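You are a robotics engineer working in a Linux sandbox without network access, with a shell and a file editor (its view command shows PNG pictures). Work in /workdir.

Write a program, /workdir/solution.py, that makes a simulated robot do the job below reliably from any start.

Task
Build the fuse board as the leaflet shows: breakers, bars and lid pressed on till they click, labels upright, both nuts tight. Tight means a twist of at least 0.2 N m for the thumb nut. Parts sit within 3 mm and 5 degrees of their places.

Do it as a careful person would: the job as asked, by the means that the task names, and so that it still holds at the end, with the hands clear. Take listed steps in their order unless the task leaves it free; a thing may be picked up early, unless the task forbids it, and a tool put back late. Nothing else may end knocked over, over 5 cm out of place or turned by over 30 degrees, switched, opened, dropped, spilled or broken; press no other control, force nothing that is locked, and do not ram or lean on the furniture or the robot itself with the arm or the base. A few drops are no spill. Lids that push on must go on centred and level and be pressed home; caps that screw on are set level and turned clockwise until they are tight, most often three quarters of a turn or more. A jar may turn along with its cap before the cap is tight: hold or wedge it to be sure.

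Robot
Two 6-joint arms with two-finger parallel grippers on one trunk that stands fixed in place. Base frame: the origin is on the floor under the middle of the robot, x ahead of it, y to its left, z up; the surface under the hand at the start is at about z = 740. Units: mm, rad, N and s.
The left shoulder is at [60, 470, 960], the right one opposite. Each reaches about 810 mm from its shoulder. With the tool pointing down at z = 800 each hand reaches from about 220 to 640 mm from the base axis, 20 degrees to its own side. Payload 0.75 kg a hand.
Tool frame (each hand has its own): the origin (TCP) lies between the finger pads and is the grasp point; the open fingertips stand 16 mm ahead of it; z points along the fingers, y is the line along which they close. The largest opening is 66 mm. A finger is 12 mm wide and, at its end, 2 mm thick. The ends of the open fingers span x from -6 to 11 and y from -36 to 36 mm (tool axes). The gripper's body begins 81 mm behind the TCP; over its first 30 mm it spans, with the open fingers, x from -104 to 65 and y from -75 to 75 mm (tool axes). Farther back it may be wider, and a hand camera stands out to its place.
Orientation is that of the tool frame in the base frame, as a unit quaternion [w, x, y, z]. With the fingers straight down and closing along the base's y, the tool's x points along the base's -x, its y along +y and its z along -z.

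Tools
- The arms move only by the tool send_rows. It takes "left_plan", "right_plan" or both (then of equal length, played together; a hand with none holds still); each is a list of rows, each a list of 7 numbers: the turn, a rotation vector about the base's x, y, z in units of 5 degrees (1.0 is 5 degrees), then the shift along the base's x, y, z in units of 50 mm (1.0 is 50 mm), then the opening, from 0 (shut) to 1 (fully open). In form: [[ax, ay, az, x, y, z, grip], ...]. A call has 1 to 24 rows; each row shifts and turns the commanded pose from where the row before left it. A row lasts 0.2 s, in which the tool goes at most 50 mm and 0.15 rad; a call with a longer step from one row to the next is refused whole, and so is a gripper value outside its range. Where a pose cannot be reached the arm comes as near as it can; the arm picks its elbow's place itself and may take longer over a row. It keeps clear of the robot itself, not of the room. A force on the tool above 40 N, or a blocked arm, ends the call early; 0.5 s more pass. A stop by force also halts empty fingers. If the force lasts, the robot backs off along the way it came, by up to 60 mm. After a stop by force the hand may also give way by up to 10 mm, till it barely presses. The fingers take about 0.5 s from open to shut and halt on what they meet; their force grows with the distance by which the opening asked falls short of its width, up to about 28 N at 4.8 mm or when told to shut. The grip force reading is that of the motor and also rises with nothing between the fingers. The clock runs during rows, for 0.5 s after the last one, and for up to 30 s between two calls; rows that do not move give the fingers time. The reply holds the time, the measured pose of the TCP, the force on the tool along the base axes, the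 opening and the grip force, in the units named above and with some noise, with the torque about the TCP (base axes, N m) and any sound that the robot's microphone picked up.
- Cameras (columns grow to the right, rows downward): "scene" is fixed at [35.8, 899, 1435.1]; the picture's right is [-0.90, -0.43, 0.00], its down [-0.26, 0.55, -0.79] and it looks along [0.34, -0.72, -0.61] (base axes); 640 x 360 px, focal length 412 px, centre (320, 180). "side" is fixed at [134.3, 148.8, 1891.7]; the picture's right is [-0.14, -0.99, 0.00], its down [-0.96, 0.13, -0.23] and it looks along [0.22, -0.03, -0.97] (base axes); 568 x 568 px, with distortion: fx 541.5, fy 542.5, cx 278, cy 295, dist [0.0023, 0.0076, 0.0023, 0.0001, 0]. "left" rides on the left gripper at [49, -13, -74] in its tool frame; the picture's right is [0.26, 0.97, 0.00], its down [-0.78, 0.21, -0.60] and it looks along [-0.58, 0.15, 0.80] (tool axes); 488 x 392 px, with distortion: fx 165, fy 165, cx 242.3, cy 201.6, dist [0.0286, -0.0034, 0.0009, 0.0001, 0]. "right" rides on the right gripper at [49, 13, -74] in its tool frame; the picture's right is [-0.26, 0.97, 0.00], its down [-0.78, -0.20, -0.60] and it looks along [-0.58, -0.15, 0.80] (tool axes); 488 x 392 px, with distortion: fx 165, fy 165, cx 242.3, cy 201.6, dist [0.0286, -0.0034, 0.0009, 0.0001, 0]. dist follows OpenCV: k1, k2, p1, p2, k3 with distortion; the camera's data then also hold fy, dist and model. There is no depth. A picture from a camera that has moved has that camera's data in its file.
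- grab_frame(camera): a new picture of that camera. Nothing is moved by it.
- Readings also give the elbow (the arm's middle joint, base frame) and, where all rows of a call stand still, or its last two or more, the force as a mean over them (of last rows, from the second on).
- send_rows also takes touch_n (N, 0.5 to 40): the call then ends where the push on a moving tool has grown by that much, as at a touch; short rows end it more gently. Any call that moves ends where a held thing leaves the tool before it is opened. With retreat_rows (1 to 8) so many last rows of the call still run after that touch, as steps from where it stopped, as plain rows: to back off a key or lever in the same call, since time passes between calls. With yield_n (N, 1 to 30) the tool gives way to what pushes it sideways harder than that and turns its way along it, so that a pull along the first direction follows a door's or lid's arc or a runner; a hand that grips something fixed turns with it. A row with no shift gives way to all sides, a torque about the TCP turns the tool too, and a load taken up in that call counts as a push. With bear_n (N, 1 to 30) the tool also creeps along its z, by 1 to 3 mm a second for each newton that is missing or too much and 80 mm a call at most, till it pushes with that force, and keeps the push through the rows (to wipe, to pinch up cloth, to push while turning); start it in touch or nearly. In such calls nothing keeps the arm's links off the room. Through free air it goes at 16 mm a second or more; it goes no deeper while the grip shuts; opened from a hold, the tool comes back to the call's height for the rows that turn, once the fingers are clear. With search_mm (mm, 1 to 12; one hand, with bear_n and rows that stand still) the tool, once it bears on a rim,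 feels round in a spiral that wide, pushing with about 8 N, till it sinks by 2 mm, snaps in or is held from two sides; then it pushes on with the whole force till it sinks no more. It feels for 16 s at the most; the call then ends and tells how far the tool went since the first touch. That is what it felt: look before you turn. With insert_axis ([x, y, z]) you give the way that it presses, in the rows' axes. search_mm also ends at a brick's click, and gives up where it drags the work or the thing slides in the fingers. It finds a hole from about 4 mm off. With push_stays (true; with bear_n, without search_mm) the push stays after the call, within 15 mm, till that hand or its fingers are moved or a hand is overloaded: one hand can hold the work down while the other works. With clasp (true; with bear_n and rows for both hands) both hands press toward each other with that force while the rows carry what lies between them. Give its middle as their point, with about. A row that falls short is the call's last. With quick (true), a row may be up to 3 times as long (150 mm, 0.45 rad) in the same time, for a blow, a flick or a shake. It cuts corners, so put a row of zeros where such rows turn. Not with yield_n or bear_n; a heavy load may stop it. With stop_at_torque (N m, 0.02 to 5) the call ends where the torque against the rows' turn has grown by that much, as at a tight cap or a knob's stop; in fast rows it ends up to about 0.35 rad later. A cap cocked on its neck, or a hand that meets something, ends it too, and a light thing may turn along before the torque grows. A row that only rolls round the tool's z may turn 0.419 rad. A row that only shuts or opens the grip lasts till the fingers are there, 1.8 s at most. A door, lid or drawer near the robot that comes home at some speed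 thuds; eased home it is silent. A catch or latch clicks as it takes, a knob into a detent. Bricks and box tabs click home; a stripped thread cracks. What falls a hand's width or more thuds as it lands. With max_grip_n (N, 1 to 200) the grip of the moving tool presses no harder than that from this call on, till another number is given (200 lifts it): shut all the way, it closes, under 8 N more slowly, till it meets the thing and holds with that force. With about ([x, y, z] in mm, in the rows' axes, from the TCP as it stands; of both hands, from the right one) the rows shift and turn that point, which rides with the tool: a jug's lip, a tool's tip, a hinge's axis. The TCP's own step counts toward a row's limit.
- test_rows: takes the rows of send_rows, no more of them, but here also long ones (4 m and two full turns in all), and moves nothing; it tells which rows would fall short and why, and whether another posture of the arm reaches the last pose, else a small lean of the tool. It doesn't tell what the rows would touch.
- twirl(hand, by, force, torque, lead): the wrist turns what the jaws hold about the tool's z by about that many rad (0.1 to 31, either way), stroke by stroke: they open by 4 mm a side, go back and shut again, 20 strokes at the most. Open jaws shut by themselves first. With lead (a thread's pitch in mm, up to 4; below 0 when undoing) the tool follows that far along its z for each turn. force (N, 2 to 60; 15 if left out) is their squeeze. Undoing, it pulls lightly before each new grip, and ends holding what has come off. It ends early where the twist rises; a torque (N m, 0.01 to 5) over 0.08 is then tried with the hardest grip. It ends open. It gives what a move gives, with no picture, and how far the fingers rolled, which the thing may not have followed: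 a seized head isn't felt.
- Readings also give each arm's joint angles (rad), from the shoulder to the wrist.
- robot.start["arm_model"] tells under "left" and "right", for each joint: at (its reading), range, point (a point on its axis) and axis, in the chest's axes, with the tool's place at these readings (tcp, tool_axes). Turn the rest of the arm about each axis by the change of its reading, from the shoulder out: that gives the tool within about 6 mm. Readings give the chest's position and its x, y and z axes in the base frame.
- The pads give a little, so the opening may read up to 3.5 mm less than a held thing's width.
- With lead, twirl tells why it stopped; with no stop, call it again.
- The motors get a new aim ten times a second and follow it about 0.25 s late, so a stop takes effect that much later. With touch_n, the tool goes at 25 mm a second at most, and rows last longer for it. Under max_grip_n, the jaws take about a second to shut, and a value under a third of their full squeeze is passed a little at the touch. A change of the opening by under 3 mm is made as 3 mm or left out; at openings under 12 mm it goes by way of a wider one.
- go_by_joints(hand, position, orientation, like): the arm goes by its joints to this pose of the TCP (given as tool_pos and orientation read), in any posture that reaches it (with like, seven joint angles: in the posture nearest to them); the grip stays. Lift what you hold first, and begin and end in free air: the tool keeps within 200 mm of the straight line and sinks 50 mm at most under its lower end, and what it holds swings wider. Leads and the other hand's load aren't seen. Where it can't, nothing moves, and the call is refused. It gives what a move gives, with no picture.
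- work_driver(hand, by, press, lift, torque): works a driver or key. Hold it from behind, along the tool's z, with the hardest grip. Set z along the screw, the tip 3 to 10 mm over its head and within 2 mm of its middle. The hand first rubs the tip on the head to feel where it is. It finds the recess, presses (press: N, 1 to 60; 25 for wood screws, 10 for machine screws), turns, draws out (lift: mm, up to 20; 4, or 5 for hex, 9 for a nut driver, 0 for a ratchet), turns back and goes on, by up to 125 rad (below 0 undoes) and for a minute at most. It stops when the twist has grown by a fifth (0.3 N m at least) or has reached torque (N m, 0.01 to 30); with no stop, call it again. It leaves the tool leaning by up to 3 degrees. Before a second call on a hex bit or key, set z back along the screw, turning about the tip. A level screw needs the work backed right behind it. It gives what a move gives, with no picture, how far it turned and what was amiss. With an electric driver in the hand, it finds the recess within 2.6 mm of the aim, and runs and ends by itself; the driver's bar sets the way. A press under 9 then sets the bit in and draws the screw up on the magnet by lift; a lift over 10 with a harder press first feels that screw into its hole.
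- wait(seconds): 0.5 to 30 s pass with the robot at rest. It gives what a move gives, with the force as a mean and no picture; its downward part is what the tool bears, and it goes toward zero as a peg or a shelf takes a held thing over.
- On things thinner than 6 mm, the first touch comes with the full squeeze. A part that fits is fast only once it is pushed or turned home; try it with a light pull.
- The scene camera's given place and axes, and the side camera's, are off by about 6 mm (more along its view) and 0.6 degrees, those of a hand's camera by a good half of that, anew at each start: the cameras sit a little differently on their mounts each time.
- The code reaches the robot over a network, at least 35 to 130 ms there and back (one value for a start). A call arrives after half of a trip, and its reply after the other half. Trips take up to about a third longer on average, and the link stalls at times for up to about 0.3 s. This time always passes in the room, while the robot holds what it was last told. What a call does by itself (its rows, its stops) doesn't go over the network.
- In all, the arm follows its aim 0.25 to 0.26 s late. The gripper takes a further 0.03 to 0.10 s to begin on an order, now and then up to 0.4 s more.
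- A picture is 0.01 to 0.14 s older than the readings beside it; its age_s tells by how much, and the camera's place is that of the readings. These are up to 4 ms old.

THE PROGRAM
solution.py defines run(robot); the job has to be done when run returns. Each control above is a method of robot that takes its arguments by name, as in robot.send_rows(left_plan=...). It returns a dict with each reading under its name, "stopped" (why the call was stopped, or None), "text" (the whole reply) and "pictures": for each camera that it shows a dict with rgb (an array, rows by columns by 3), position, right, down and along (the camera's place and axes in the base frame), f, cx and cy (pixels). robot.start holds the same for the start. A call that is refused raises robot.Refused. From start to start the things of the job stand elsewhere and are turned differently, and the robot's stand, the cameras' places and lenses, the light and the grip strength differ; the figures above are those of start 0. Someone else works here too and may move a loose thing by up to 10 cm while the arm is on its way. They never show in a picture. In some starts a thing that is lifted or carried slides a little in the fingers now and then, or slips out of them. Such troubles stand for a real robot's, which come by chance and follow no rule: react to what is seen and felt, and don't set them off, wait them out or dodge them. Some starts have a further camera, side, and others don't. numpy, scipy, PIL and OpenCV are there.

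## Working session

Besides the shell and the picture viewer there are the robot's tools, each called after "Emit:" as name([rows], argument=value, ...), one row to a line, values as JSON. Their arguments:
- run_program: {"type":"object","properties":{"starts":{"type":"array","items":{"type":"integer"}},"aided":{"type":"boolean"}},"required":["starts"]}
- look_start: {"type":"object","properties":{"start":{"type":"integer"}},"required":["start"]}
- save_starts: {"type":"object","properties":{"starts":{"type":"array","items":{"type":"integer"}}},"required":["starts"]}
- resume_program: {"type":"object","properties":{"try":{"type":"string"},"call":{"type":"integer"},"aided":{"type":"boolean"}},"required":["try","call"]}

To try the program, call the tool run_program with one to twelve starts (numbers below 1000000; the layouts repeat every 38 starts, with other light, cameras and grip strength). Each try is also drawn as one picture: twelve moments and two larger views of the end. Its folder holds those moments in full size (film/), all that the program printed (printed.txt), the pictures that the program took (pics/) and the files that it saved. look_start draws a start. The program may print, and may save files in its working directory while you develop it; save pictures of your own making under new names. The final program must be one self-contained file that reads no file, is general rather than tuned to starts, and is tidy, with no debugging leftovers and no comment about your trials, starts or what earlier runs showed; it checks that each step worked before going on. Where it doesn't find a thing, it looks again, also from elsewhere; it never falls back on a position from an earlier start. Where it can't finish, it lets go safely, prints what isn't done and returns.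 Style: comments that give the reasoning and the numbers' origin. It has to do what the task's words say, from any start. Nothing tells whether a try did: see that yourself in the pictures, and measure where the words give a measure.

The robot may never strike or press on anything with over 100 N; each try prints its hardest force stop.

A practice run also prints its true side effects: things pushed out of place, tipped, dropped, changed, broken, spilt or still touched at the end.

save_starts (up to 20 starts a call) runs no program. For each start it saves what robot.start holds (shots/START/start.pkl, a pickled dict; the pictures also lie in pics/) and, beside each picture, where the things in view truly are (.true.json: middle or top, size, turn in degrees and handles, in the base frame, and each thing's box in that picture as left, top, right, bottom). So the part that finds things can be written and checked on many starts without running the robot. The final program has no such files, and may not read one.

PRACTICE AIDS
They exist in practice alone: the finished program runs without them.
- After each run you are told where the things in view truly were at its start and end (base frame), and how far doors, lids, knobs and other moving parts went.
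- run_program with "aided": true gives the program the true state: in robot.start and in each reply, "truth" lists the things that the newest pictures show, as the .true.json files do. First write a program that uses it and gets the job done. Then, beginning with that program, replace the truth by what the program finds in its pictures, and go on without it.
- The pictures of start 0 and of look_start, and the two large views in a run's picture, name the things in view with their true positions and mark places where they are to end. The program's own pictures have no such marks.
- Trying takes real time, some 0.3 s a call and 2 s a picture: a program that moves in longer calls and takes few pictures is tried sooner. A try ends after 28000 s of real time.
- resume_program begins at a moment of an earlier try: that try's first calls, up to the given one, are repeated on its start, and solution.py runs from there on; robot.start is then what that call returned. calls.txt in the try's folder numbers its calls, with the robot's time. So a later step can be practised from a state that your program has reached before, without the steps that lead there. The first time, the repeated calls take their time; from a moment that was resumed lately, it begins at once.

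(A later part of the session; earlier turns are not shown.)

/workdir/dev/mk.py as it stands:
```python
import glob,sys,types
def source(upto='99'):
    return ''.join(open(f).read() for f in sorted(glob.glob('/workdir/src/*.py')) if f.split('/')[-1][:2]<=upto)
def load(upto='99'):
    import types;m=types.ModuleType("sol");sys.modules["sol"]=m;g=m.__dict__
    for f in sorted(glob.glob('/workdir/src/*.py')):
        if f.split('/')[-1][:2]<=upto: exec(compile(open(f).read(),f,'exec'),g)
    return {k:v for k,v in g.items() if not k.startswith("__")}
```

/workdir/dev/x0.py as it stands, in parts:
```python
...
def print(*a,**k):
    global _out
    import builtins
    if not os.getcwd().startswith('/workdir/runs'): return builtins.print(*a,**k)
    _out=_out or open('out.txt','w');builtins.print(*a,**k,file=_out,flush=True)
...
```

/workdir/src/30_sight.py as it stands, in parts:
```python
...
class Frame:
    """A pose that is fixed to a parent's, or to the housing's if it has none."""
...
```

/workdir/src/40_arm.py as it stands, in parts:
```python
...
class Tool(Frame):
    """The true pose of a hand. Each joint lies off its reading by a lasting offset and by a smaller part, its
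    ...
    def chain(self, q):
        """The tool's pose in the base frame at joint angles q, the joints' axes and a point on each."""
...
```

```bash
cd /workdir; cat src/25_parts.py src/45_scene.py src/35_belief.py
```

```text
# ---------------------------------------------------------------- the things of the job
# All places are given in the housing's frame: its origin is in the middle of the housing's underside, on the
# mat; x points away from the robot, y to its left. A part's own frame is that of its seat, with the origin in
# the middle of its underside. The sizes (mm) were measured by fitting these shapes to hand camera pictures.

FLOOR, WALL_TOP, SILL, BOSS_TOP, STUD_TOP = 4, 28, 8, 20, 73
STUDS, NOTCHES, SOCKETS = (122, -122), (70, 0, -70), (48, -48)
NOTCH_X, SOCKET_X, TROUGH_X, TROUGH_FLOOR = -85.3, 63.7, -50.4, 29
MAT = (-232, 106.6), (-404, 463), (-8, 0)
TABLE = (-271, 420), (-566, 640), (-38, -8)
NOSE_TOP, COVER_TOP, FIN_X, NUT_HEIGHT = 67.3, 34.4, 54.8, 16


def both(span):
    return span, (-span[1], -span[0])


def fence(xs, ys, zs, thick, colour):
    """Four walls whose outsides span xs and ys."""
    return [box((xs[0], xs[0] + thick), ys, zs, colour), box((xs[1] - thick, xs[1]), ys, zs, colour),
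            box(xs, (ys[0], ys[0] + thick), zs, colour), box(xs, (ys[1] - thick, ys[1]), zs, colour)]


def housing_pieces():
    front, ends = (-87, -83.7), [140] + [y + side for y in NOTCHES for side in (11.6, -11.6)] + [-140]
    trough = (TROUGH_X - 8.6, TROUGH_X + 8.6), (-85.7, 85.7)
    pieces = [box(174, 280, (0, FLOOR), 'white'), box((83.7, 87), 280, (0, WALL_TOP), 'white'),
              box(front, 280, (0, SILL), 'white'), box(35.6, 180.8, (FLOOR, 11.4), 'steel'),
              box(*trough, (FLOOR, TROUGH_FLOOR), 'white'), *fence(*trough, (TROUGH_FLOOR, 37.3), 2.5, 'white')]
    pieces += [box(front, ends[k:k + 2], (0, WALL_TOP), 'white') for k in (0, 2, 4, 6)]
    pieces += [box(174, ys, (0, WALL_TOP), 'white') for ys in both((136.7, 140))]
    pieces += [box(39.2, ys, (FLOOR, 21.2), 'black') for ys in both((90.4, 97.6))]
    for y in STUDS:
        pieces += [rod(0, y, 18, (FLOOR, BOSS_TOP), 'white'), rod(0, y, 6, (BOSS_TOP, STUD_TOP), 'white')]
    for y, colour in zip(SOCKETS, ('blue', 'green')):
        pieces += fence((SOCKET_X - 10, SOCKET_X + 10), (y - 31, y + 31), (FLOOR, 12.8), 2, colour)
    return pieces


def module_pieces(slots, colour):
    """A module for the rail, whose slots are 18 mm apart. Its label is on the far side, its lever on the near."""
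    width = 18 * slots - 1.5
    pieces = [box(80.7, width, (7.4, 47.3), 'white'), box(44.2, width, (47.3, NOSE_TOP), colour)]
    pieces += [box(xs, width, (0, 7.4), 'white') for xs in both((18.3, 40.35))]
    if colour != 'grey':
        pieces += [box((-13.4, -6.4), width - 4, (NOSE_TOP, 75.7), 'black'),
                   box((7.9, 18.3), width - 0.3, (NOSE_TOP, NOSE_TOP + 0.1), 'white', solid=False)]
    return pieces


def bar_pieces(colour):
    return ([box(14, 55.3, (0, 26.8), colour), box(8.6, 53, (26.8, 33.4), 'brass')]
            + [rod(0, 10.3 * k, 5.9, (34.2, 34.3), 'white', solid=False) for k in range(-2, 3)])


def cover_pieces():
    plate = (COVER_TOP - 2.5, COVER_TOP)
    pieces = [box(174, ys, plate, 'white') for ys in both((90.3, 139.8))]
    pieces += [box(xs, 279.6, plate, 'white') for xs in both((23.3, 87))]
    pieces += fence((-87, 87), (-139.8, 139.8), (0, COVER_TOP), 3, 'white')
    pieces += fence((-25.8, 25.8), (-92.8, 92.8), (COVER_TOP, 39.5), 2.5, 'white')
    pieces += [box(xs, 61.7, (COVER_TOP, 47.6), 'white') for xs in both((FIN_X - 4.2, FIN_X + 4.2))]
    return pieces + [rod(0, y, 7.4, (COVER_TOP - 1, COVER_TOP + 0.1), 'hole', solid=False) for y in STUDS]


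def comb_pieces():
    copper = (22.6, 23.8)
    return ([box(9.8, 163, (0, 22.6), 'white'), box(8, 161, copper, 'copper')]
            + [box((4, 21.1), (y - 3.6, y + 3.6), copper, 'copper') for y in range(-63, 64, 18)])


def leaflet_pieces():
    """Room, in steps, for an A3 card that leans back by 30 degrees; the origin is in the middle of its foot."""
    return [box((10 * k, 200), 480, (0, 17 * (k + 1)), 'white') for k in range(15)]


def finger_pieces(side):
    """A finger in the tool's frame, with y counted from its pad."""
    def slab(*levels):
        return np.array([(x, side * y, z) for xs, ys, z in levels for x in xs for y in ys], float), 'black', True
    waist = (-20.7, 17.8), (5, 23.1), -35
    return ([slab(((-2.35, 7.55), (0, 1.4), 15.75), waist)],
            [slab(waist, ((-28.5, 18), (6.5, 24), -57)), box(41, (7 * side, 24.5 * side), (-85, -56), 'black'),
             rod(17, -48, 22, (3.5 * side, 25.5 * side), 'black', axis=1)])


MODULES = {'main': (2, 'red'), 'trip': (2, 'yellow'), 'orange': (1, 'orange'), 'blue': (1, 'blue'),
           'green': (1, 'green'), 'blank': (1, 'grey')}
SHAPES = {
    'housing': Shape(housing_pieces(), 3.5), 'leaflet': Shape(leaflet_pieces(), 100),
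    'mat': Shape([box(*MAT, 'mat')], 8), 'table': Shape([box(*TABLE, 'wood')], 10),
    **{kind: Shape(module_pieces(*sort), 2) for kind, sort in MODULES.items()},
    'neutral': Shape(bar_pieces('blue'), 2), 'earth': Shape(bar_pieces('green'), 2),
    'grommet': Shape([box(xs, 28.5, (0, 22.4), 'black') for xs in both((2.4, 6.3))]
                     + [box(4.8, 22, (3, 22.4), 'black')], 1.5),
    'sleeve': Shape([rod(0, 0, 15.8, (0, 39.8), 'black'), rod(0, 0, 9.3, (-0.1, 39.9), 'hole', solid=False)], 1.5),
    'nut': Shape([rod(0, 0, 25.3, (0, NUT_HEIGHT), 'mirror'),
                  rod(0, 0, 25.1, (-0.1, NUT_HEIGHT + 0.1), 'brass', solid=False),
                  rod(0, 0, 5.6, (-0.2, NUT_HEIGHT + 0.2), 'hole', solid=False)], 1.5),
    'comb': Shape(comb_pieces(), 2.5), 'cover': Shape(cover_pieces(), 4),
    'lid': Shape([box(57.3, 191.2, (0, 24), 'smoke')], 4),
    # The robot keeps its hands some 25 mm off its trunk, whose top is at z = 833.
    'trunk': Shape([box((-300, 208), 1240, (0, 862), 'black')], 200),
    'clutter': Shape([box(1000, 1500, (0, 90), 'black')], 200),
    'palm': Shape([box(46, 150, (-111, -81), 'black')], 20),
    **{('blade', side): Shape(finger_pieces(side)[0], 2) for side in (1, -1)},
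    **{('knuckle', side): Shape(finger_pieces(side)[1], 20) for side in (1, -1)},
}


def slot(first, slots=1):
    """The seat of a module on the rail, whose slots are counted from the left."""
    return pose(p=(0, 81 - 18 * (first - 1) - 9 * (slots - 1), FLOOR))


# The leaflet's steps in their order: each part with its seat.
SEATS = [*[('grommet', pose(p=(NOTCH_X, y, SILL - 3))) for y in NOTCHES],
         *[(kind, pose(p=(SOCKET_X, y, FLOOR))) for kind, y in zip(('neutral', 'earth'), SOCKETS)],
         ('main', slot(1, 2)), ('trip', slot(3, 2)), ('orange', slot(5)), ('blue', slot(6)), ('blue', slot(7)),
         ('green', slot(8)), ('green', slot(9)), ('blank', slot(10)), ('comb', pose(p=(TROUGH_X, 0, TROUGH_FLOOR))),
         *[('sleeve', pose(p=(0, y, BOSS_TOP))) for y in STUDS], ('cover', pose(p=(0, 0, WALL_TOP))),
         *[('nut', pose(p=(0, y, WALL_TOP + COVER_TOP))) for y in STUDS], ('lid', pose(p=(0, 0, WALL_TOP + COVER_TOP)))]


# ---------------------------------------------------------------- the scene

def first_gain(picture):
    """A guess at the gains that take out a camera's colour cast: the palest things in view are white."""
    pixels = np.asarray(picture['rgb'], float)[::3, ::3].reshape(-1, 3)
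    pale = pixels.min(1)
    return RGB[COLOUR['white']] / np.median(pixels[pale >= np.percentile(pale, 96)], 0)


class Hand:
    """What is known of one hand: its pose, the place of its camera, its opening and what it holds."""

    def __init__(self, name, scene, start):
        self.name, self.tool = name, Tool(1 if name == 'right' else -1, scene.base)
        self.mount = Frame(inv(read_pose(start, name)) @ camera_pose(start['pictures'][name]), self.tool)
        self.opening, self.held, self.gain, self.pictures, self.seen_at = OPEN, None, None, 0, np.zeros(6)
        # The joints read 1 to 3 degrees off; the camera sits some 3 mm and 0.3 degrees off its drawn place.
        scene.belief.admit(self.tool, np.repeat([2 * DEG, WANDER], 6))
        scene.belief.admit(self.mount, spreads((3, 2, 4), 0.35))

    def fingers(self):
        """Both blades, then the coarser parts of the gripper, which only serve to mask what they hide."""
        sides = [(side, pose(p=Y * side * self.opening / 2)) for side in (1, -1)]
        return ([Thing(('blade', side), T, self.tool, plain=False) for side, T in sides]
                + [Thing(('knuckle', side), T, self.tool, plain=False) for side, T in sides]
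                + [Thing('palm', np.eye(4), self.tool, plain=False)])


class Part(Thing):
    """A part of the board. Its pose is None while it isn't found. It remembers the grasps that failed on it,
    a nut how often it has been turned round on its stud, and a grommet how often it was found upside down."""

    def __init__(self, kind):
        super().__init__(kind)
        self.seat, self.last, self.failed, self.turns, self.upsets = None, None, [], None, 0

    def lose(self):
        self.last, self.local = self.last if self.local is None else self.middle, None


class Scene:
    """All things in the mat's frame, whose origin lies under the middle of the housing."""

    def __init__(self, start):
        self.belief, self.bench = Belief(), Frame(np.eye(4))
        # The housing stands within the left arm's reach, on a level table whose top is at z = 740.
        self.base = Frame(pose(p=(-560, -90, -748)))
        self.belief.admit(self.base, spreads((45, 65, 3), (0.1, 0.1, 0.5)))
        self.mat, self.table, self.housing = (Thing(k, np.eye(4), self.bench) for k in ('mat', 'table', 'housing'))
        self.belief.admit(self.housing, spreads((1, 1, 0.1), (0.02, 0.02, 0.2)))
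        self.belief.admit(self.table, spreads(0.01, 0.001))
        self.fixed, self.parts = [self.mat, self.table, self.housing], [Part(kind) for kind, _ in SEATS]
        # The leaflet stands behind the housing. It is only kept clear of, as is the robot's own trunk.
        self.hazards = [Thing('leaflet', pose(p=(165, -25, 0)), self.bench), Thing('trunk', np.eye(4), self.base)]
        self.hands, self.surveyed = {name: Hand(name, self, start) for name in ('left', 'right')}, False

    @property
    def things(self):
        return self.fixed + [part for part in self.parts if part.local is not None]

    @property
    def loose(self):
        return [part for part in self.parts if part.local is not None and part.parent is self.bench]

    @property
    def lost(self):
        return [part for part in self.parts if part.local is None]

    @property
    def built(self):
        return self.fixed + [part for part in self.parts if part.seat is not None]

    def share(self, edges):
        """How much of the edges of what is built was found; where little of them shows, it counts as a half."""
        shown, matched = sum(edges.agreement(thing) for thing in self.built)
        return (matched + 40) / (shown + 80)

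    # Three reasons for a picture to fit badly. Each adds to the doubt and returns the things to seek as one.

    def arm_misjudged(self, hand):
        self.belief.loosen(hand.tool, np.repeat([0.7 * DEG, 0], 6))
        self.belief.loosen(hand.mount, spreads(0.5, 0.1))
        self.belief.loosen(self.base, spreads((4, 4, 1), (0.03, 0.03, 0.2)))
        return self.built

    def mat_slid(self, hand):
        self.belief.loosen(hand.tool, np.repeat([0, 0.003], 6))
        self.belief.loosen(self.housing, spreads((1, 1, 0), (0, 0, 0.4)))
        for frame in self.base, self.table:
            self.belief.loosen(frame, spreads((10, 10, 0), (0, 0, 1.5)), np.zeros(3))
        return [thing for thing in self.built if thing is not self.table]

    def housing_slid(self, hand):
        self.belief.loosen(hand.tool, np.repeat([0, 0.003], 6))
        self.belief.loosen(self.housing, spreads((8, 8, 1), (0.7, 0.5, 4)))
        return [thing for thing in self.built if thing not in (self.mat, self.table)]

    def register(self, view, sought):
        """Finds things that move as one in a picture, while they are still much in doubt. Tells how well."""
        belief, found = self.belief, []
        before = belief.memory()
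        for attempt in range(4 if self.surveyed else 12):
            belief.recall(before)
            # The cover passes for the housing in a blurred picture, so the search starts from several places.
            if attempt:
                belief.apply(dice.multivariate_normal(belief.moved, belief.P, check_valid='ignore'))
            for step in (0.8, 0.25):
                belief.seek(view, self.things, sought, step)
            found.append((self.share(belief.fit([view], self.things, self.built, 4)[0]), belief.memory()))
            if found[-1][0] > 0.56:
                break
        share, after = max(found, key=lambda entry: entry[0])
        belief.recall(after if share > 0.42 else before)
        return share

    def see(self, hand, picture):
        """Corrects the hand and all things that its picture shows. Returns the edges that were sought.
        The camera's place is reckoned from the tool's reading, by which the arm is also steered."""
        belief, tool = self.belief, hand.tool
        kept = 0.9 * np.exp(-norm(tool.q - hand.seen_at) / 0.5)
        belief.fade(tool, np.repeat([1, kept], 6), WANDER)
        tool.wander, hand.seen_at = tool.wander * kept, tool.q
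        view = View(picture, hand.mount, first_gain(picture) if hand.gain is None else hand.gain, hand.fingers())
        sought = self.things
        if hand.pictures == 0:
            belief.seek(view, [], view.riders[:2], 1.2)
            belief.fit([view], [], view.riders[:2], 3)
        if hand.pictures < 4 and hand.held is None:
            sought += view.riders[:2]
        if belief.doubt(hand.mount, self.bench, place(view.T, Z * 200)) > 6:
            self.register(view, self.built)
        before = belief.memory()
        edges = belief.fit([view], self.things, sought)[0]
        share, after = self.share(edges), belief.memory()
        # With all in place, half of the edges or more are found; in the first pictures, from afar, fewer.
        if share < (0.45 if self.surveyed else 0.3):
            for reason in (self.mat_slid, self.housing_slid) if self.surveyed else (self.arm_misjudged,):
                belief.recall(before)
                if self.register(view, reason(hand)) > share + 0.13:
                    edges = belief.fit([view], self.things, sought)[0]
                    break
            else:
                belief.recall(after)
        if hand.pictures < 4:
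            hand.gain = self.true_gain(view)
            view.balance(hand.gain)
        if hand.pictures < 2:
            # The first pictures are taken from afar, where a wrong edge is easily matched.
            self.arm_misjudged(hand)
        hand.pictures += 1
        return edges

    def true_gain(self, view):
        """The gains that give the mat its known colour, averaged with those of the pictures before."""
        grid, _, colour, tones = view.render(self.things, 8)
        mat = colour == COLOUR['mat']
        if mat.sum() < 100:
            return view.gain
        return np.sqrt(view.gain * np.median(tones[mat] / (view.read(grid, view.raw)[mat] + 0.5), 0))
# ---------------------------------------------------------------- what is known, and how well

class Belief:
    """A Kalman filter over the corrections of frames. The frames hold the means; this holds their covariance."""

    def __init__(self):
        self.slots, self.P, self.moved = {}, np.zeros((0, 0)), np.zeros(0)

    def admit(self, frame, spread, pivot=None):
        """Takes a frame in, or forgets all that was known of it, and leaves it uncertain by spread."""
        if frame not in self.slots:
            self.slots[frame] = slice(len(self.P), len(self.P) + len(spread))
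            self.P, self.moved = np.pad(self.P, (0, len(spread))), np.pad(self.moved, (0, len(spread)))
        slot = self.slots[frame]
        self.P[slot], self.P[:, slot] = 0, 0
        self.loosen(frame, spread, pivot)

    def loosen(self, frame, spread, pivot=None):
        """Adds to a frame's doubt. It may have turned about its origin, or about a pivot in its parent's frame."""
        slot, root = self.slots[frame], np.diag(spread)
        if pivot is not None:
            root[:3, 3:] = np.cross(root[3:, 3:], frame.local[:3, 3] - pivot).T
        self.P[slot, slot] += root @ root.T

    def fade(self, frame, kept, spread):
        """Keeps only a share of what is known of each of a frame's numbers; the rest is drawn anew."""
        slot = self.slots[frame]
        self.P[slot] *= kept[:, None]
        self.P[:, slot] *= kept
        self.loosen(frame, spread * np.sqrt(1 - kept ** 2))

    def memory(self):
        return self.P.copy(), {frame: frame.mean for frame in self.slots}

    def recall(self, memory):
        self.P, self.moved[:] = memory[0].copy(), 0
        for frame, mean in memory[1].items():
            frame.mean = mean

    def twists(self, frame):
        """How each unknown moves a frame, through its own pose or those of its parents."""
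        J = np.zeros((6, len(self.P)))
        while frame is not None:
            if frame in self.slots:
                J[:, self.slots[frame]] = frame.twists()
            frame = frame.parent
        return J

    def doubt(self, frame, other, point):
        """The standard deviation in mm of a point on one frame, seen from another."""
        J = self.twists(frame) - self.twists(other)
        J = J[:3] + np.cross(J[3:].T, point).T
        return np.sqrt(np.trace(J @ self.P @ J.T))

    def apply(self, step):
        for frame, slot in self.slots.items():
            if frame.local is not None:
                frame.correct(step[slot])
        self.moved += step

    def lead(self, frame, other, T):
        """Starts the next fit with frame at pose T relative to other, by the likeliest corrections."""
        for _ in range(3):
            J, p = self.twists(frame) - self.twists(other), frame.T[:3, 3]
            J[:3] += np.cross(J[3:].T, p).T
            slack = np.diag(spreads(0.3, 0.1) ** 2)
            self.apply(self.P @ J.T @ np.linalg.solve(J @ self.P @ J.T + slack, gap(frame.T, other.T @ T)))

    def seek(self, view, things, sought, step, tries=1500):
        """A coarse search for things that move as one, over all the poses that their doubt allows."""
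        edges, frame = Edges(view, things, sought), sought[0]
        if edges.sure.sum() < 25:
            return 0
        J, back = self.twists(frame) - self.twists(view.camera), inv(view.T)
        J[:3] += np.cross(J[3:].T, view.T[:3, 3]).T
        J = np.kron(np.eye(2), back[:3, :3]) @ J
        root = np.linalg.cholesky(J @ self.P @ J.T + 1e-10 * np.eye(6))
        leaders, width = np.zeros((1, 6)), np.median(self.widths(edges, 60))
        for k in range(6):
            parents = leaders[np.arange(tries // 3 if k else tries) % len(leaders)]
            draws = np.vstack([leaders, parents + step * dice.normal(size=parents.shape)])
            moves = pose(rot(draws @ root[3:].T), draws @ root[:3].T)
            marks = edges.contrast(moves, np.clip(width * step / 5, 1.2, 7)) - 0.003 * dot(draws, draws)
            leaders, step = draws[np.argsort(-marks)[:24 >> k // 2]], step * (0.55 if k else 0.35)
        self.lead(frame, view.camera, moves[marks.argmax()] @ back @ frame.T)
        return marks.max()

    def fit(self, views, things, sought, widest=10.0, rounds=3):
        """Corrects all frames till the edges of the sought things lie on those in the views. Returns the edges."""
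        eye, H = np.eye(len(self.P)), np.zeros_like(self.P)
        for k in range(rounds):
            if k in (0, rounds - 1):
                edges = [Edges(view, things, sought) for view in views]
            # The search is as wide as a point's place is in doubt, and narrows to 1.7 px in the last round.
            widths = [1.7 * (self.widths(e, widest) / 1.7) ** (1 - k / (rounds - 1)) for e in edges]
            for e, width in zip(edges, widths):
                e.match(width)
            for _ in range(3):
                H, b = np.zeros_like(self.P), np.zeros(len(self.P))
                for e, width in zip(edges, widths):
                    self.gather(e, width, H, b)
                self.apply(np.linalg.solve(eye + self.P @ H, self.P @ (b + H @ self.moved)) - self.moved)
        self.P = np.linalg.solve(eye + self.P @ H, self.P)
        self.P = (self.P + self.P.T) / 2
        self.moved[:] = 0
        return edges

    def widths(self, edges, widest):
        edges.target = edges.aim()[1]
        J, camera = edges.errors()[1], self.twists(edges.view.camera)
        variance = np.zeros(len(J))
        for index in np.unique(edges.who):
            D, mine = self.twists(edges.cast[index]) - camera, edges.who == index
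            variance[mine] = dot(J[mine] @ (D @ self.P @ D.T), J[mine])
        return np.clip(2 * np.sqrt(variance + 0.6), 1.7, widest)

    def gather(self, edges, width, H, b):
        """Adds one picture's share to the normal equations, thing by thing."""
        (error, J), camera = edges.errors(), self.twists(edges.view.camera)
        # Neighbouring points err alike, so each counts as if good to 0.7 px; far matches count ever less.
        weight = edges.weight / 0.7 ** 2 / (1 + (error / (0.5 * width)) ** 2) ** 2
        for index in np.unique(edges.who):
            thing, mine = edges.cast[index], edges.who == index
            D = self.twists(thing) - camera
            info, push = J[mine].T @ (J[mine] * weight[mine, None]), -J[mine].T @ (weight * error)[mine]
            # Light and the shapes' faults bias a thing's edges as a whole, by about 0.15 mm.
            bias = np.diag([0.15] * 3 + [0.15 / thing.shape.radius] * 3)
            bias[:3, 3:] = np.cross(thing.middle, bias[3:, 3:]).T
            damp = np.linalg.inv(np.eye(6) + info @ bias @ bias.T)
            H += D.T @ (damp @ info) @ D
            b += D.T @ (damp @ push)
```

```bash
cd /workdir; cat src/40_arm.py; cat dev/h.py; cat solution.py
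```

```text
# ---------------------------------------------------------------- the arms

# Links (mm) as robot.start["arm_model"] gives them: the elbow is 300 along and 60 off the upper arm.
SHOULDER, ELBOW, FOREARM, HAND = np.array([60, 470, 960.]), np.array([60, 0, 300.]), 300, 199.7
TOOL_AXES = np.array([[0, 0, 1.], [0, 1, 0], [-1, 0, 0]])
# The joints' ranges less a margin. The elbow is straight at 0.2 rad and the wrist at 0, where neither steers.
LOWEST = np.array([-1.2, -1.6, 0.42, -2.2, 0.22, -2.95])
HIGHEST = np.array([1.9, 1.19, 2.75, 2.2, 2.1, 2.95])
OPEN = 66
# The middle of what the pads hold, in the tool's frame: near the fingertips, which meet first.
PADS, FINGERTIP = np.array([2, 0, 10.]), np.array([2.6, 0, 15.75])
# Beyond its lasting offset, a joint lies about this far (rad) off its reading: an encoder's step.
WANDER = 0.0015


def spin(axis, angle):
    """Matrices of turns about x, y or z (0, 1, 2)."""
    R = np.zeros(np.shape(angle) + (3, 3))
    a, b = (axis + 1) % 3, (axis + 2) % 3
    R[..., axis, axis] = 1
    R[..., a, a] = R[..., b, b] = np.cos(angle)
    R[..., b, a] = np.sin(angle)
    R[..., a, b] = -R[..., b, a]
    return R


class Tool(Frame):
    """The true pose of a hand. Each joint lies off its reading by a lasting offset and by a smaller part, its
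    wander, which changes as the arm moves; the pictures correct both."""

    def __init__(self, side, base):
        self.side, self.parent = side, base
        self.shoulder = SHOULDER * (1, -side, 1)
        self.q, self.offset, self.wander = np.zeros((3, 6))
        self.known = None, None

    def chain(self, q):
        """The tool's pose in the base frame at joint angles q, the joints' axes and a point on each."""
        s, q = self.side, np.moveaxis(q, -1, 0)
        swivel = spin(2, s * q[0])
        upper = swivel @ spin(1, q[1])
        fore = upper @ spin(1, q[2] - np.pi / 2)
        rolled = fore @ spin(0, s * q[3])
        hand = rolled @ spin(1, q[4])
        elbow = self.shoulder + upper @ ELBOW
        wrist = elbow + fore[..., 0] * FOREARM
        T = pose(hand @ spin(0, s * q[5]) @ TOOL_AXES, wrist + hand[..., 0] * HAND)
        axes = s * swivel[..., 2], swivel[..., 1], swivel[..., 1], s * fore[..., 0], rolled[..., 1], s * hand[..., 0]
        return T, axes, (self.shoulder, self.shoulder, elbow, wrist, wrist, wrist)

    def solve(self, T):
        """Joint angles, elbow up, for poses in the base frame. Out of reach the elbow comes out straight."""
        s, upper = self.side, norm(ELBOW)
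        wrist = T[..., :3, 3] - HAND * T[..., :3, 2] - self.shoulder
        far, yaw = norm(wrist, axis=-1), np.arctan2(wrist[..., 1], wrist[..., 0])
        rise = np.arcsin(wrist[..., 2] / far)
        near_angle = np.arccos(np.clip((upper ** 2 + far ** 2 - FOREARM ** 2) / (2 * upper * far), -1, 1))
        far_angle = np.arccos(np.clip((FOREARM ** 2 + far ** 2 - upper ** 2) / (2 * FOREARM * far), -1, 1))
        lean, pitch = np.pi / 2 - rise - near_angle - np.arctan2(ELBOW[0], ELBOW[2]), far_angle - rise
        M = (spin(2, yaw) @ spin(1, pitch)).swapaxes(-1, -2) @ T[..., :3, :3] @ TOOL_AXES.T
        return np.stack([s * yaw, lean, pitch + np.pi / 2 - lean, s * np.arctan2(M[..., 1, 0], -M[..., 2, 0]),
                         np.arccos(np.clip(M[..., 0, 0], -1, 1)), s * np.arctan2(M[..., 0, 1], M[..., 0, 2])], -1)

    @property
    def local(self):
        q = self.q + self.offset + self.wander
        if self.known[0] != q.tobytes():
            self.known = q.tobytes(), self.chain(q)
        return self.known[1][0]

    def correct(self, step):
        self.offset, self.wander = self.offset + step[:6], self.wander + step[6:]

    @property
    def mean(self):
        return self.offset, self.wander

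    @mean.setter
    def mean(self, value):
        self.offset, self.wander = value

    def twists(self):
        _, axes, points = self.chain(self.q + self.offset + self.wander)
        axes = np.array(axes) @ self.parent.T[:3, :3].T
        return np.tile(np.c_[np.cross(place(self.parent.T, np.array(points)), axes), axes].T, 2)

    def at(self, q):
        """Where the hand truly is when its joints read q."""
        return self.parent.T @ self.chain(q + self.offset + self.wander)[0]

    def joints(self, T):
        """What the joints must read for the hand to be truly at T."""
        return self.solve(inv(self.parent.T) @ T) - self.offset - self.wander

    def margin(self, q):
        """How far, in rad, readings q are from the nearest limit; below zero they are beyond it."""
        true = q + self.offset + self.wander
        # A nearly straight wrist has to roll far for a small move, so its margin counts half.
        return np.minimum((np.minimum(q, true) - LOWEST) * (1, 1, 1, 1, 0.5, 1), HIGHEST - q).min(-1)

    def slack(self, T, rise=0):
        """The margin at many poses and straight above them, where it may be a little less; and a cost for pushing
        there. The commands for a push lie further out, where a stretched elbow or shoulder has no range left."""
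        wrists = T[:, :3, 3] - HAND * T[:, :3, 2] - place(self.parent.T, self.shoulder)
        (slack, weak), near = np.full((2, len(T)), -1.0), norm(wrists, axis=1) < norm(ELBOW) + FOREARM + 10
        low, high = self.joints(T[near]), self.joints(shifted(T[near], Z * rise))
        slack[near] = np.minimum(self.margin(low), self.margin(high) + 0.05) - (np.abs(high - low).max(1) > 1.2)
        weak[near] = 12 * np.maximum(1.05 - low[:, 2], 0) + 40 * np.maximum(low[:, 1] - 1.12, 0)
        return slack, weak


def read_pose(reply, name):
    w, x, y, z = reply[name + '_orientation']
    return pose(Rotation.from_quat([x, y, z, w]).as_matrix(), reply[name + '_tool_pos'])


def read_joints(reply, name):
    """The six joints that move; the third of the seven readings is a dummy."""
    return np.delete(np.array(reply[name + '_joint angles'], float), 2)
"dev harness: logs, overlays, watchdog, saved states"
import sys,os,time,pickle,signal,traceback,builtins,json;sys.path[:0]=['/workdir/dev','/workdir']
import mk,vw,ov;globals().update(mk.load());sol=sys.modules['sol']
np.set_printoptions(precision=1,suppress=True,linewidth=220)
OUT=None;T0=time.time();R=None;J=None
def log(*a):
    global OUT
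    OUT=OUT or open('out.txt','w');builtins.print('%4d'%R.n,*a,file=OUT,flush=True)
def say(*a): log('!!',*a);builtins.print(R.n,*a)
sol.print=say
class Logged:
    def __init__(s,robot,n=0): s.r=robot;s.start=robot.start;s.Refused=robot.Refused;s.log=[];s.n=n;s.pics=0;s.wait_s=0;s.t=0
    def __getattr__(s,name):
        f=getattr(s.r,name)
        def call(**kw):
            t=time.time();r=f(**kw);s.wait_s+=time.time()-t;s.n+=1;s.t=r.get('t',s.t);s.pics+=name=='grab_frame'
            s.log.append((s.n,name,kw,{k:v for k,v in r.items() if k not in('text','pictures')},{}))
            if name=='grab_frame':
                p=dict(r['pictures'][kw['camera']]);p['rgb']=cv2.imencode('.png',p['rgb'])[1];s.log[-1][4]['pic']=p
            s.log[-1][4]['text']=[l for l in r.get('text','').split('\n') if not l.startswith(('t:','left_','right_','chest'))];extra=[l[:130] for l in r.get('text','').split('\n') if l and not l.startswith(('t:','left_','right_','chest','left joints allow','right joints allow','stops so far'))]
            if name!='grab_frame' and extra: log('   >>',extra)
            return r
        return call
def wrap(cls,name):
    def deco(f):
        old=getattr(cls,name);setattr(cls,name,lambda *a,**k:f(old,*a,**k))
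    return deco
def d6(g): return '%s%s'%(g[:3],g[3:]/DEG)
def lean(T): return int(np.arccos(-T[2,2].clip(-1,1))/DEG+.5)
def off(part,T): return np.r_[part.middle-place(T,part.shape.middle),gap(T,part.T)[3:]]
CTX={'seat':None};SPOT=[]
@wrap(Arm,'send')
def _(old,s,aims,*a,**k):
    q0,a0=s.tool.q.copy(),s.aim.copy()
    try: old(s,aims,*a,**k)
    finally:
        if R.log: R.log[-1][4].update(arm=s.name,q0=q0,a0=a0,aims=aims,q=s.tool.q.copy(),way=s.way.copy(),bias=s.bias.copy(),held=s.hand.held and s.hand.held.kind,step=s.in_step)
@wrap(Arm,'follow')
def _(old,s,path,*a,**k):
    old(s,path,*a,**k);R.log[-1][4].update(wanted=path[-1],by=sys._getframe(2).f_code.co_name)
def where(s):
    p=s.hand.held
    return ' part '+d6(off(p,CTX['seat'].T)) if p and CTX['seat'] else ''
@wrap(Arm,'line')
def _(old,s,*stops,**k):
    old(s,*stops,**k);log('    line err',-gap(s.tool.T,stops[-1])[:3],where(s))
@wrap(Arm,'press')
def _(old,s,T,force,**k):
    old(s,T,force,**k)
    if force: log('    press',force,'F',s.reply[s.name+'_contact_force'],'z %.1f'%s.tool.T[2,3],where(s))
@wrap(Arm,'twist')
def _(old,s,poses,speed,torque):
    r=old(s,poses,speed,torque);log('    twist',r,speed,'%.2f'%J.in_hand.turns,'F',s.reply[s.name+'_contact_force'],'%d deg'%(5*len(poses)-5),'lean',lean(poses[0]),'err',-gap(s.tool.T,poses[-1])[:3],'M',np.array(s.reply[s.name+'_wrist_torque'])*10,s.hand.opening);return r
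@wrap(Arm,'look')
def _(old,s):
    p=J.in_hand;T=p.T if p and p.local is not None else None;H=s.tool.T;e=old(s);txt=''
    if T is not None:
        a=e.agreement(p);txt='%s %d/%d moved %s'%(p.kind,a[1],a[0],d6(off(p,T)))
    log('   look',s.name[0],'fixed %.2f'%s.scene.share(e),'hand',gap(H,s.tool.T)[:3],txt,where(s))
    os.makedirs('ov',exist_ok=True);cv2.imwrite('ov/%04d.jpg'%R.n,ov.overlay(e.view,e,2)[...,::-1],[1,88]);return e
@wrap(Job,'pick')
def _(old,s,leg):
    log(' pick',leg.part.kind,leg.hand,'cost %.0f'%leg.cost,'at',leg.part.middle,'tilt',180-lean(leg.start),'w %.0f'%leg.width,'pad',place(leg.grasp,PADS),'lean',lean(leg.start@leg.grasp),'>',lean(leg.goal@leg.grasp),'to',leg.goal[:3,3],leg.last)
    r=old(s,leg);log('    holds',r[0].hand.opening,r[0].reply[r[0].name+'_grasp_force']);return r
@wrap(Job,'insert')
def _(old,s,arm,seat,room):
    CTX['seat']=seat
    try: old(s,arm,seat,room);log('  inserted',s.clicked)
    finally: CTX['seat']=None
@wrap(Job,'check_hold')
def _(old,s,arm):
    p=arm.hand.held;f=Belief.recall;k=[];g=Belief.seek;L=[]
    def recall(*a): k.append('r');L.append(p.local);return f(*a)
    def seek(*a,**kw): k.append('s');return g(*a,**kw)
    Belief.recall,Belief.seek=recall,seek
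    L0=p.local;os.makedirs('hold',exist_ok=True);pickle.dump((s.scene,arm.name),open('hold/%d.pkl'%(R.n+1),'wb'))
    try: v=old(s,arm)
    finally: Belief.recall,Belief.seek=f,g
    d=lambda A,B:d6(gap(A@pose(p=place(inv(L0),PADS)),B@pose(p=place(inv(L0),PADS))))
    log('    hold',d(L0,p.local),'WIDE'+where(arm) if k and k[-1]=='s' else 'refused '+d(L0,L[-1]) if k else '','shade %.2f'%groove_shade(v,p) if p.kind=='grommet' else '');return v
for name in('put','thumb','screw','recover','make_room','seek'):
    def f(old,s,*a,name=name,**k): log(' ',name);return old(s,*a,**k)
    wrap(Job,name)(f)
@wrap(Job,'lies_in')
def _(old,s,arm,part,seat):
    r=old(s,arm,part,seat);log('  lies_in',r,d6(off(part,seat.T)));return r
@wrap(Search,'take')
def _(old,s,part,T,least):
    f=Belief.fit;keep=[]
    def fit(b,*a,**k): keep.append(f(b,*a,**k));return keep[-1]
    Belief.fit=fit
    try: r=old(s,part,T,least)
    finally: Belief.fit=f
    if len(s.evidence)<5:
        L,part.local=part.local,part.local if r else T;a=sum(e.agreement(part) for e in keep[-1]);j=s.judge(part)
        log('    take',part.kind,r,part.middle,'%d/%d'%(a[1],a[0]),'gain %d/%d'%(j[0],j[1]),d6(off(part,T)));part.local=L
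    return r
@wrap(Scene,'register')
def _(old,s,view,sought):
    B,H=s.base.T,s.housing.T;r=old(s,view,sought)
    if s.surveyed: log('    register',len(sought),s.mat in sought,'%.2f'%r,d6(gap(B,s.base.T)),d6(gap(H,s.housing.T)))
    return r
@wrap(Arm,'sync')
def _(old,s):
    T=s.tool.T;old(s);log('    sync',s.name[0],gap(T,s.tool.T)[:3])
@wrap(Job,'survey')
def _(old,s):
    old(s);log('base',s.scene.base.T[:3,3],' | '.join('%s %s t%d'%(p.kind,p.middle.round().astype(int).tolist(),180-lean(p.T)) if p.local is not None else p.kind+' LOST' for p in s.scene.parts))
    pickle.dump([(p.kind,p.local) for p in s.scene.parts]+[('base',s.scene.base.local)],open('found.pkl','wb'))
    lost=[p.kind for p in s.scene.parts if p.local is None]
    if lost: say('lost after survey',lost)
def state(s):
    keep=s.robot,s.sky;s.robot=s.sky=None
    for a in s.arms.values(): a.robot=None
    try: os.makedirs('st',exist_ok=True);pickle.dump(s,open('st/%d.pkl'%R.n,'wb'))
    finally:
        s.robot,s.sky=keep
        for a in s.arms.values(): a.robot=s.robot
ONLY=set();START=int(os.getcwd().split('start')[-1]) if 'start' in os.getcwd() else -1;STOP=[None];TRY=[0];MOST=[99]
class Skip(Exception): pass
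@wrap(Job,'advance')
def _(old,s,*a):
    TRY[0]+=1
    if TRY[0]>MOST[0]: raise Skip()
    return old(s,*a)
@wrap(Job,'mount')
def _(old,s,kind,seat):
    if any(p.seat is not None and np.allclose(p.seat.local[:3,3],seat.local[:3,3]) and p.kind==kind for p in s.scene.parts): return True
    if ONLY and kind not in ONLY: return True
    if kind==STOP[0]: return False
    state(s);log('==',kind,'t %.0f wall %.0f wait %.0f pics %d'%(R.t,time.time()-T0,R.wait_s,R.pics));TRY[0]=0
    try: return old(s,kind,seat)
    except Skip:
        say('SKIPPED',kind);s.recover();p=s.in_hand
        if p and p.local is not None and misfit(p,seat)[0]<6: p.local,p.parent,p.seat=seat.local,s.housing,seat
        return True
def alarm(*a): raise KeyboardInterrupt('watchdog')
def main(robot,limit=3300,resume=None,body=None):
    global R,J
    R=Logged(robot);signal.signal(signal.SIGALRM,alarm);signal.alarm(limit)
    try:
        if resume:
            R.n=int(os.path.basename(resume)[:-4]);J=pickle.load(open(resume,'rb'));J.robot=R;J.survey=lambda:None
            for a in J.arms.values(): a.robot=R
            J.sky=Room(J.scene.hazards+[Thing('clutter',np.eye(4))]);Job.survey=lambda s:None;del J.survey
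        else: J=Job(R)
        (body or Job.build)(J)
    except BaseException: say(traceback.format_exc()[-900:])
    finally:
        signal.alarm(0);pickle.dump(R.log,open('log.pkl','wb'));say('end t %.0f wall %.0f wait %.0f pics %d'%(R.t,time.time()-T0,R.wait_s,R.pics))
import sys;sys.path.insert(0,'/workdir/dev')
def run(robot):
    import h
    h.MOST[0]=7;h.ONLY.update(('cover','nut','lid'))
    h.main(robot,1500)
```

```bash
cd /workdir; sed -n 1,118p src/20_shape.py | grep -n "class Frame" -A48; cat dev/ed.py; ls runs | tail -30; cat dev/mock.py | head -150
```

```text
def sub(f,a,b):
    f='/workdir/src/'+f.replace('.py','')+'.py' if '/' not in f else f
    s=open(f).read(); assert s.count(a)==1,(f,a,s.count(a)); open(f,'w').write(s.replace(a,b))
def cut(f,a,b,new):
    f='/workdir/src/'+f.replace('.py','')+'.py' if '/' not in f else f
    s=open(f).read(); assert s.count(a)==1,(f,a,s.count(a));i=s.index(a);j=len(s) if b is None else s.index(b,i); open(f,'w').write(s[:i]+new+s[j:])
007_start38
007_start76
008_start0
008_start114
008_start38
008_start76
009_start0
009_start114
009_start38
009_start76
010_start0
010_start114
010_start38
010_start76
011_start0
011_start1
011_start3
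011_start5
012_start0
012_start1
012_start19
012_start3
013_start0
013_start1
013_start19
013_start3
014_start14
014_start37
014_start5
014_start8
"kinematic mock: python mock.py layout [faults]"
import sys,os;sys.path.insert(0,'/workdir/dev')
from h import *
import h,lib0
class Mock:
    class Refused(Exception): pass
    def __init__(s,n,faults):
        s.S=Scene(lib0.load(n));F=pickle.load(open(f'/workdir/dev/found{n}.pkl','rb'));s.S.base.local=F[-1][1];s.faults=faults;s.rng=np.random.default_rng(n)
        for p,(k,T) in zip(s.S.parts,F): p.local,p.parent=T,s.S.bench;p.home=False;p.turn=0
        st=lib0.load(n);s.cam=st['pictures'];s.t=0;s.arm={};s.drawn={k:hd.mount.local for k,hd in s.S.hands.items()}
        for k,hd in s.S.hands.items():
            a=s.arm[k]=Arm(type('r',(),{'start':st}),s.S,k);a.tool.offset=s.rng.normal(0,.015,6)
        s.start={**s.reply(),'pictures':{k:s.pic(k) for k in s.arm}}
    def reply(s,text='',stopped=None):
        r=dict(t=s.t,text=text,stopped=stopped)
        for k,a in s.arm.items(): T=a.tool.chain(a.tool.q)[0];r.update({k+'_tool_pos':T[:3,3],k+'_orientation':np.roll(Rotation.from_matrix(T[:3,:3]).as_quat(),1),k+'_joint angles':np.insert(a.tool.q,2,0),k+'_opening':a.hand.opening,k+'_contact_force':[0,0,0],k+'_wrist_torque':[0,0,0],k+'_grasp_force':0})
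        return r
    def pic(s,k):
        hd=s.arm[k].hand;p=dict(s.cam[k]);C=hd.tool.chain(hd.tool.q)[0]@s.drawn[k]
        p.update(position=C[:3,3],right=C[:3,0],down=C[:3,1],along=C[:3,2]);v=View(p,hd.mount,np.ones(3),hd.fingers())
        p['rgb']=(cv2.GaussianBlur(v.render(s.S.things,1)[3].astype(np.float32),(0,0),.6)+s.rng.normal(0,1,(392,488,3))).clip(0,255).astype(np.uint8);return p
    def grab_frame(s,camera): return {**s.reply(),'pictures':{camera:s.pic(camera)}}
    def go_by_joints(s,hand,position,orientation,like):
        a=s.arm[hand];a.aim=np.delete(like,2);s.step(a);return s.reply()
    def seat_of(s,p):
        for k,T in SEATS:
            if k==p.kind and norm((p.middle-place(T,p.shape.middle))[:2])<(8 if k=='nut' else 3): return T
    def step(s,a):
        c=a.aim-a.sag(a.tool.q);before=a.tool.T;a.tool.q=np.clip(a.tool.q,c-FRICTION,c+FRICTION);p=a.hand.held;pen=0
        if p is None and a.hand.opening<3:
            for o in s.S.loose:
                if s.seat_of(o) is not None and norm((o.middle-place(a.tool.T,FINGERTIP))[:2])<12: p=o;pen=place(o.T,(0,0,NOSE_TOP if o.kind in MODULES else 2*o.shape.middle[2]))[2]-place(a.tool.T,FINGERTIP)[2]
        elif p:
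            T=s.seat_of(p);low=place(p.T,p.shape.hull)[:,2].min()
            floor=-8 if T is None else T[2,3]+(max(7.7-1.2*p.turn/6.28,0) if p.kind=='nut' else 3*(FITS[p.kind].clicks and not p.home))
            pen=floor-low
            if T is None and low<0 and place(before@p.local,p.shape.hull)[:,2].min()>-1: pen=-low
            if T is not None and p.kind=='nut' and pen>-1: p.turn-=gap(before,a.tool.T)[5]
            if p.turn>6.4*6.28: p.turn=6.4*6.28;s.stop='the torque grew'
        if pen>0:
            T=shifted(a.tool.T,Z*pen)
            if getattr(s,'touch',0) or pen>3:
                T=pose(T[:3,:3],np.r_[place(before,PADS)[:2]-(T[:3,:3]@PADS)[:2],T[2,3]]) if p.kind=='nut' else before
            a.tool.q=a.tool.joints(T)
            if pen>12 and FITS[p.kind].clicks and not p.home and s.seat_of(p) is not None: p.home=True;s.text='heard: snap';a.tool.q=a.tool.joints(shifted(a.tool.T,-Z*3))
        s.touch=pen>0
    def drop(s,a,wild=False):
        p=a.hand.held;T=s.seat_of(p);p.local,p.parent,a.hand.held=p.T,s.S.bench,None
        if wild: p.local=pose(rot(s.rng.normal(size=3)),(-170,s.rng.uniform(-300,300),20));T=None
        if T is None or p.T[2,3]>T[2,3]+12: p.local=Relief(s.S.fixed).settle(p.shape,RESTS[p.kind]+MISHAPS[p.kind]+SET_DOWN.get(p.kind,[])+(ON_BACK+ON_SIDE if p.kind in('grommet','nut','sleeve') else []),p.T[None])[0]
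        else: p.local=pose(rot(Z*gap(np.eye(4),p.T)[5]),np.r_[T[:2,3],p.T[2,3] if p.kind=='nut' else T[2,3]])
    def send_rows(s,left_plan=None,right_plan=None,**k):
        a=s.arm['left' if left_plan else 'right'];s.text,s.stop='',None;rows=np.array(left_plan or right_plan)
        assert len(rows)<25 and norm(rows[:,3:6],axis=1).max()<=1 and norm(rows[:,:3],axis=1).max()*5*DEG<=(.45 if k.get('quick') else .15) and 0<=rows[:,6].min()<=rows[:,6].max()<=1
        for r in rows:
            a.aim=a.tool.solve(nudged(a.tool.chain(a.aim)[0],np.r_[r[3:6]*50,r[:3]*5*DEG]));s.step(a);s.t+=.2;want=r[6]*66
            if a.hand.held and want>a.hand.opening: s.drop(a)
            if not a.hand.held and want<a.hand.opening:
                for p in s.S.loose:
                    ys=np.arange(-a.hand.opening/2,a.hand.opening/2,.2);hit=ys[p.shape.outside(place(inv(p.T)@a.tool.T,PADS+np.outer(ys,Y)+X))<1.2]
                    if len(hit) and np.ptp(hit)>want+2.4: a.hand.held,a.hand.opening=p,np.ptp(hit)-2.4;p.local,p.parent=shifted(inv(a.tool.T)@p.T,-Y*(hit[0]+hit[-1])/2),a.tool
            if not a.hand.held: a.hand.opening=want
            if s.faults and a.hand.held and norm(r[3:6])>.5 and s.rng.random()<.012*s.faults: s.drop(a,True);s.stop='the held thing left the tool'
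            if s.faults and not a.hand.held and norm(r[3:6])>.5 and s.rng.random()<.006*s.faults and h.J.in_hand and h.J.in_hand.local is not None:
                p=min(s.S.loose,key=lambda p:norm(p.middle-h.J.in_hand.middle));T=shifted(p.T,np.r_[s.rng.normal(0,30,2),0])
                if Room([t for t in s.S.things if t is not p]).headroom(place(T,p.shape.skin)*(1,1,0),0,5)==0: p.local=T;log('MOCK moved',p.kind,p.middle)
            if s.stop: a.aim=a.tool.q.copy();break
        return s.reply(s.text,s.stop)
if __name__=='__main__':
    n=int(sys.argv[1]);d=f'/tmp/mock{n}';os.system(f'rm -rf {d}');os.makedirs(d);os.chdir(d)
    h.MOST[0]=5;h.ONLY.update(os.environ.get('ONLY','').split())
    main(Mock(n,float(sys.argv[2]) if len(sys.argv)>2 else 0),int(sys.argv[3]) if len(sys.argv)>3 else 550)
```

```bash
cd /workdir; cat > /tmp/k1.py <<'E'
import sys,glob,pickle;sys.path[:0]=['/workdir/dev']
import mk;globals().update(mk.load())
np.set_printoptions(precision=2,suppress=True,linewidth=200)
rows=[]
for f in glob.glob('/workdir/runs/01[34]*/log.pkl'):
    L=pickle.load(open(f,'rb'))
    for n,name,kw,r,x in L:
        if name!='send_rows' or 'aims' not in x or not x['step'] or r['stopped']: continue
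        a=x['arm'];t=Tool(1 if a=='right' else -1,Frame(np.eye(4)));q=x['q'];T,axes,pts=t.chain(q)
        F=np.array(r[a+'_contact_force']);M=np.array(r[a+'_wrist_torque']);axes=np.array(axes)
        tau=dot(axes,np.cross(T[:3,3]-np.array(pts),F))/1000+axes@M
        rows.append(np.r_[x['aims'][-1]-q,tau,x['way']])
rows=np.array(rows);print(rows.shape)
for j in range(6):
    d,t=rows[:,j],rows[:,6+j]
    big=np.abs(d-np.median(d))>0.012
    A=np.c_[d,np.ones(len(d))]
    print(j,'all',np.linalg.lstsq(A,t,rcond=None)[0],'big',big.sum(),np.linalg.lstsq(A[big],t[big],rcond=None)[0],'range',d.min(),d.max(),t.min(),t.max())
k=np.argsort(-np.abs(rows[:,0]))[:25];print(np.c_[rows[k,0]*1000,rows[k,6]])
E
./py /tmp/k1.py
```

```text
(3099, 18)
0 all [-29.21   0.05] big 66 [-22.73   1.14] range -0.0481620175718227 0.49007377090280435 -4.82593 9.35551
1 all [-48.89  -1.85] big 1519 [-53.18  -2.44] range -0.09954745547612265 1.1392994196895048 -21.371826256346544 7.952711059933186
2 all [-27.47  -0.7 ] big 953 [-21.27  -0.5 ] range -1.201227807033768 0.07309793660094899 -15.524447003473124 8.528340672878512
3 all [-19.66   0.04] big 234 [-20.24   0.05] range -0.12235162358557557 0.07234546386503804 -2.714016828249839 4.006673560251889
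4 all [-21.61   0.11] big 544 [-24.83   0.08] range -0.13571452379915772 0.04285404660547054 -7.748169908776051 6.138182422963626
5 all [-0.1 -0. ] big 346 [-0.08 -0.02] range -2.090520625336672 1.0225530105137628 -0.6764296839853239 0.47446329959330014
[[490.07  -0.21]
 [-48.16   9.36]
 [-47.7    9.31]
 [-43.29   8.57]
 [-43.06   6.28]
 [-42.87   5.67]
 [-42.86   5.79]
 [-42.86   5.12]
 [-42.81   6.02]
 [-42.65   5.85]
 [-42.64   6.32]
 [-42.29   4.73]
 [-42.26   7.12]
 [-41.24   7.75]
 [-40.52   5.4 ]
 [-37.64   4.33]
 [-36.89   3.66]
 [-36.67   3.94]
 [-35.56   5.73]
 [-35.12   6.93]
 [-34.57   4.74]
 [-31.92   2.48]
 [-21.09   0.06]
 [ 20.52  -1.78]
 [-19.75   4.2 ]]
```

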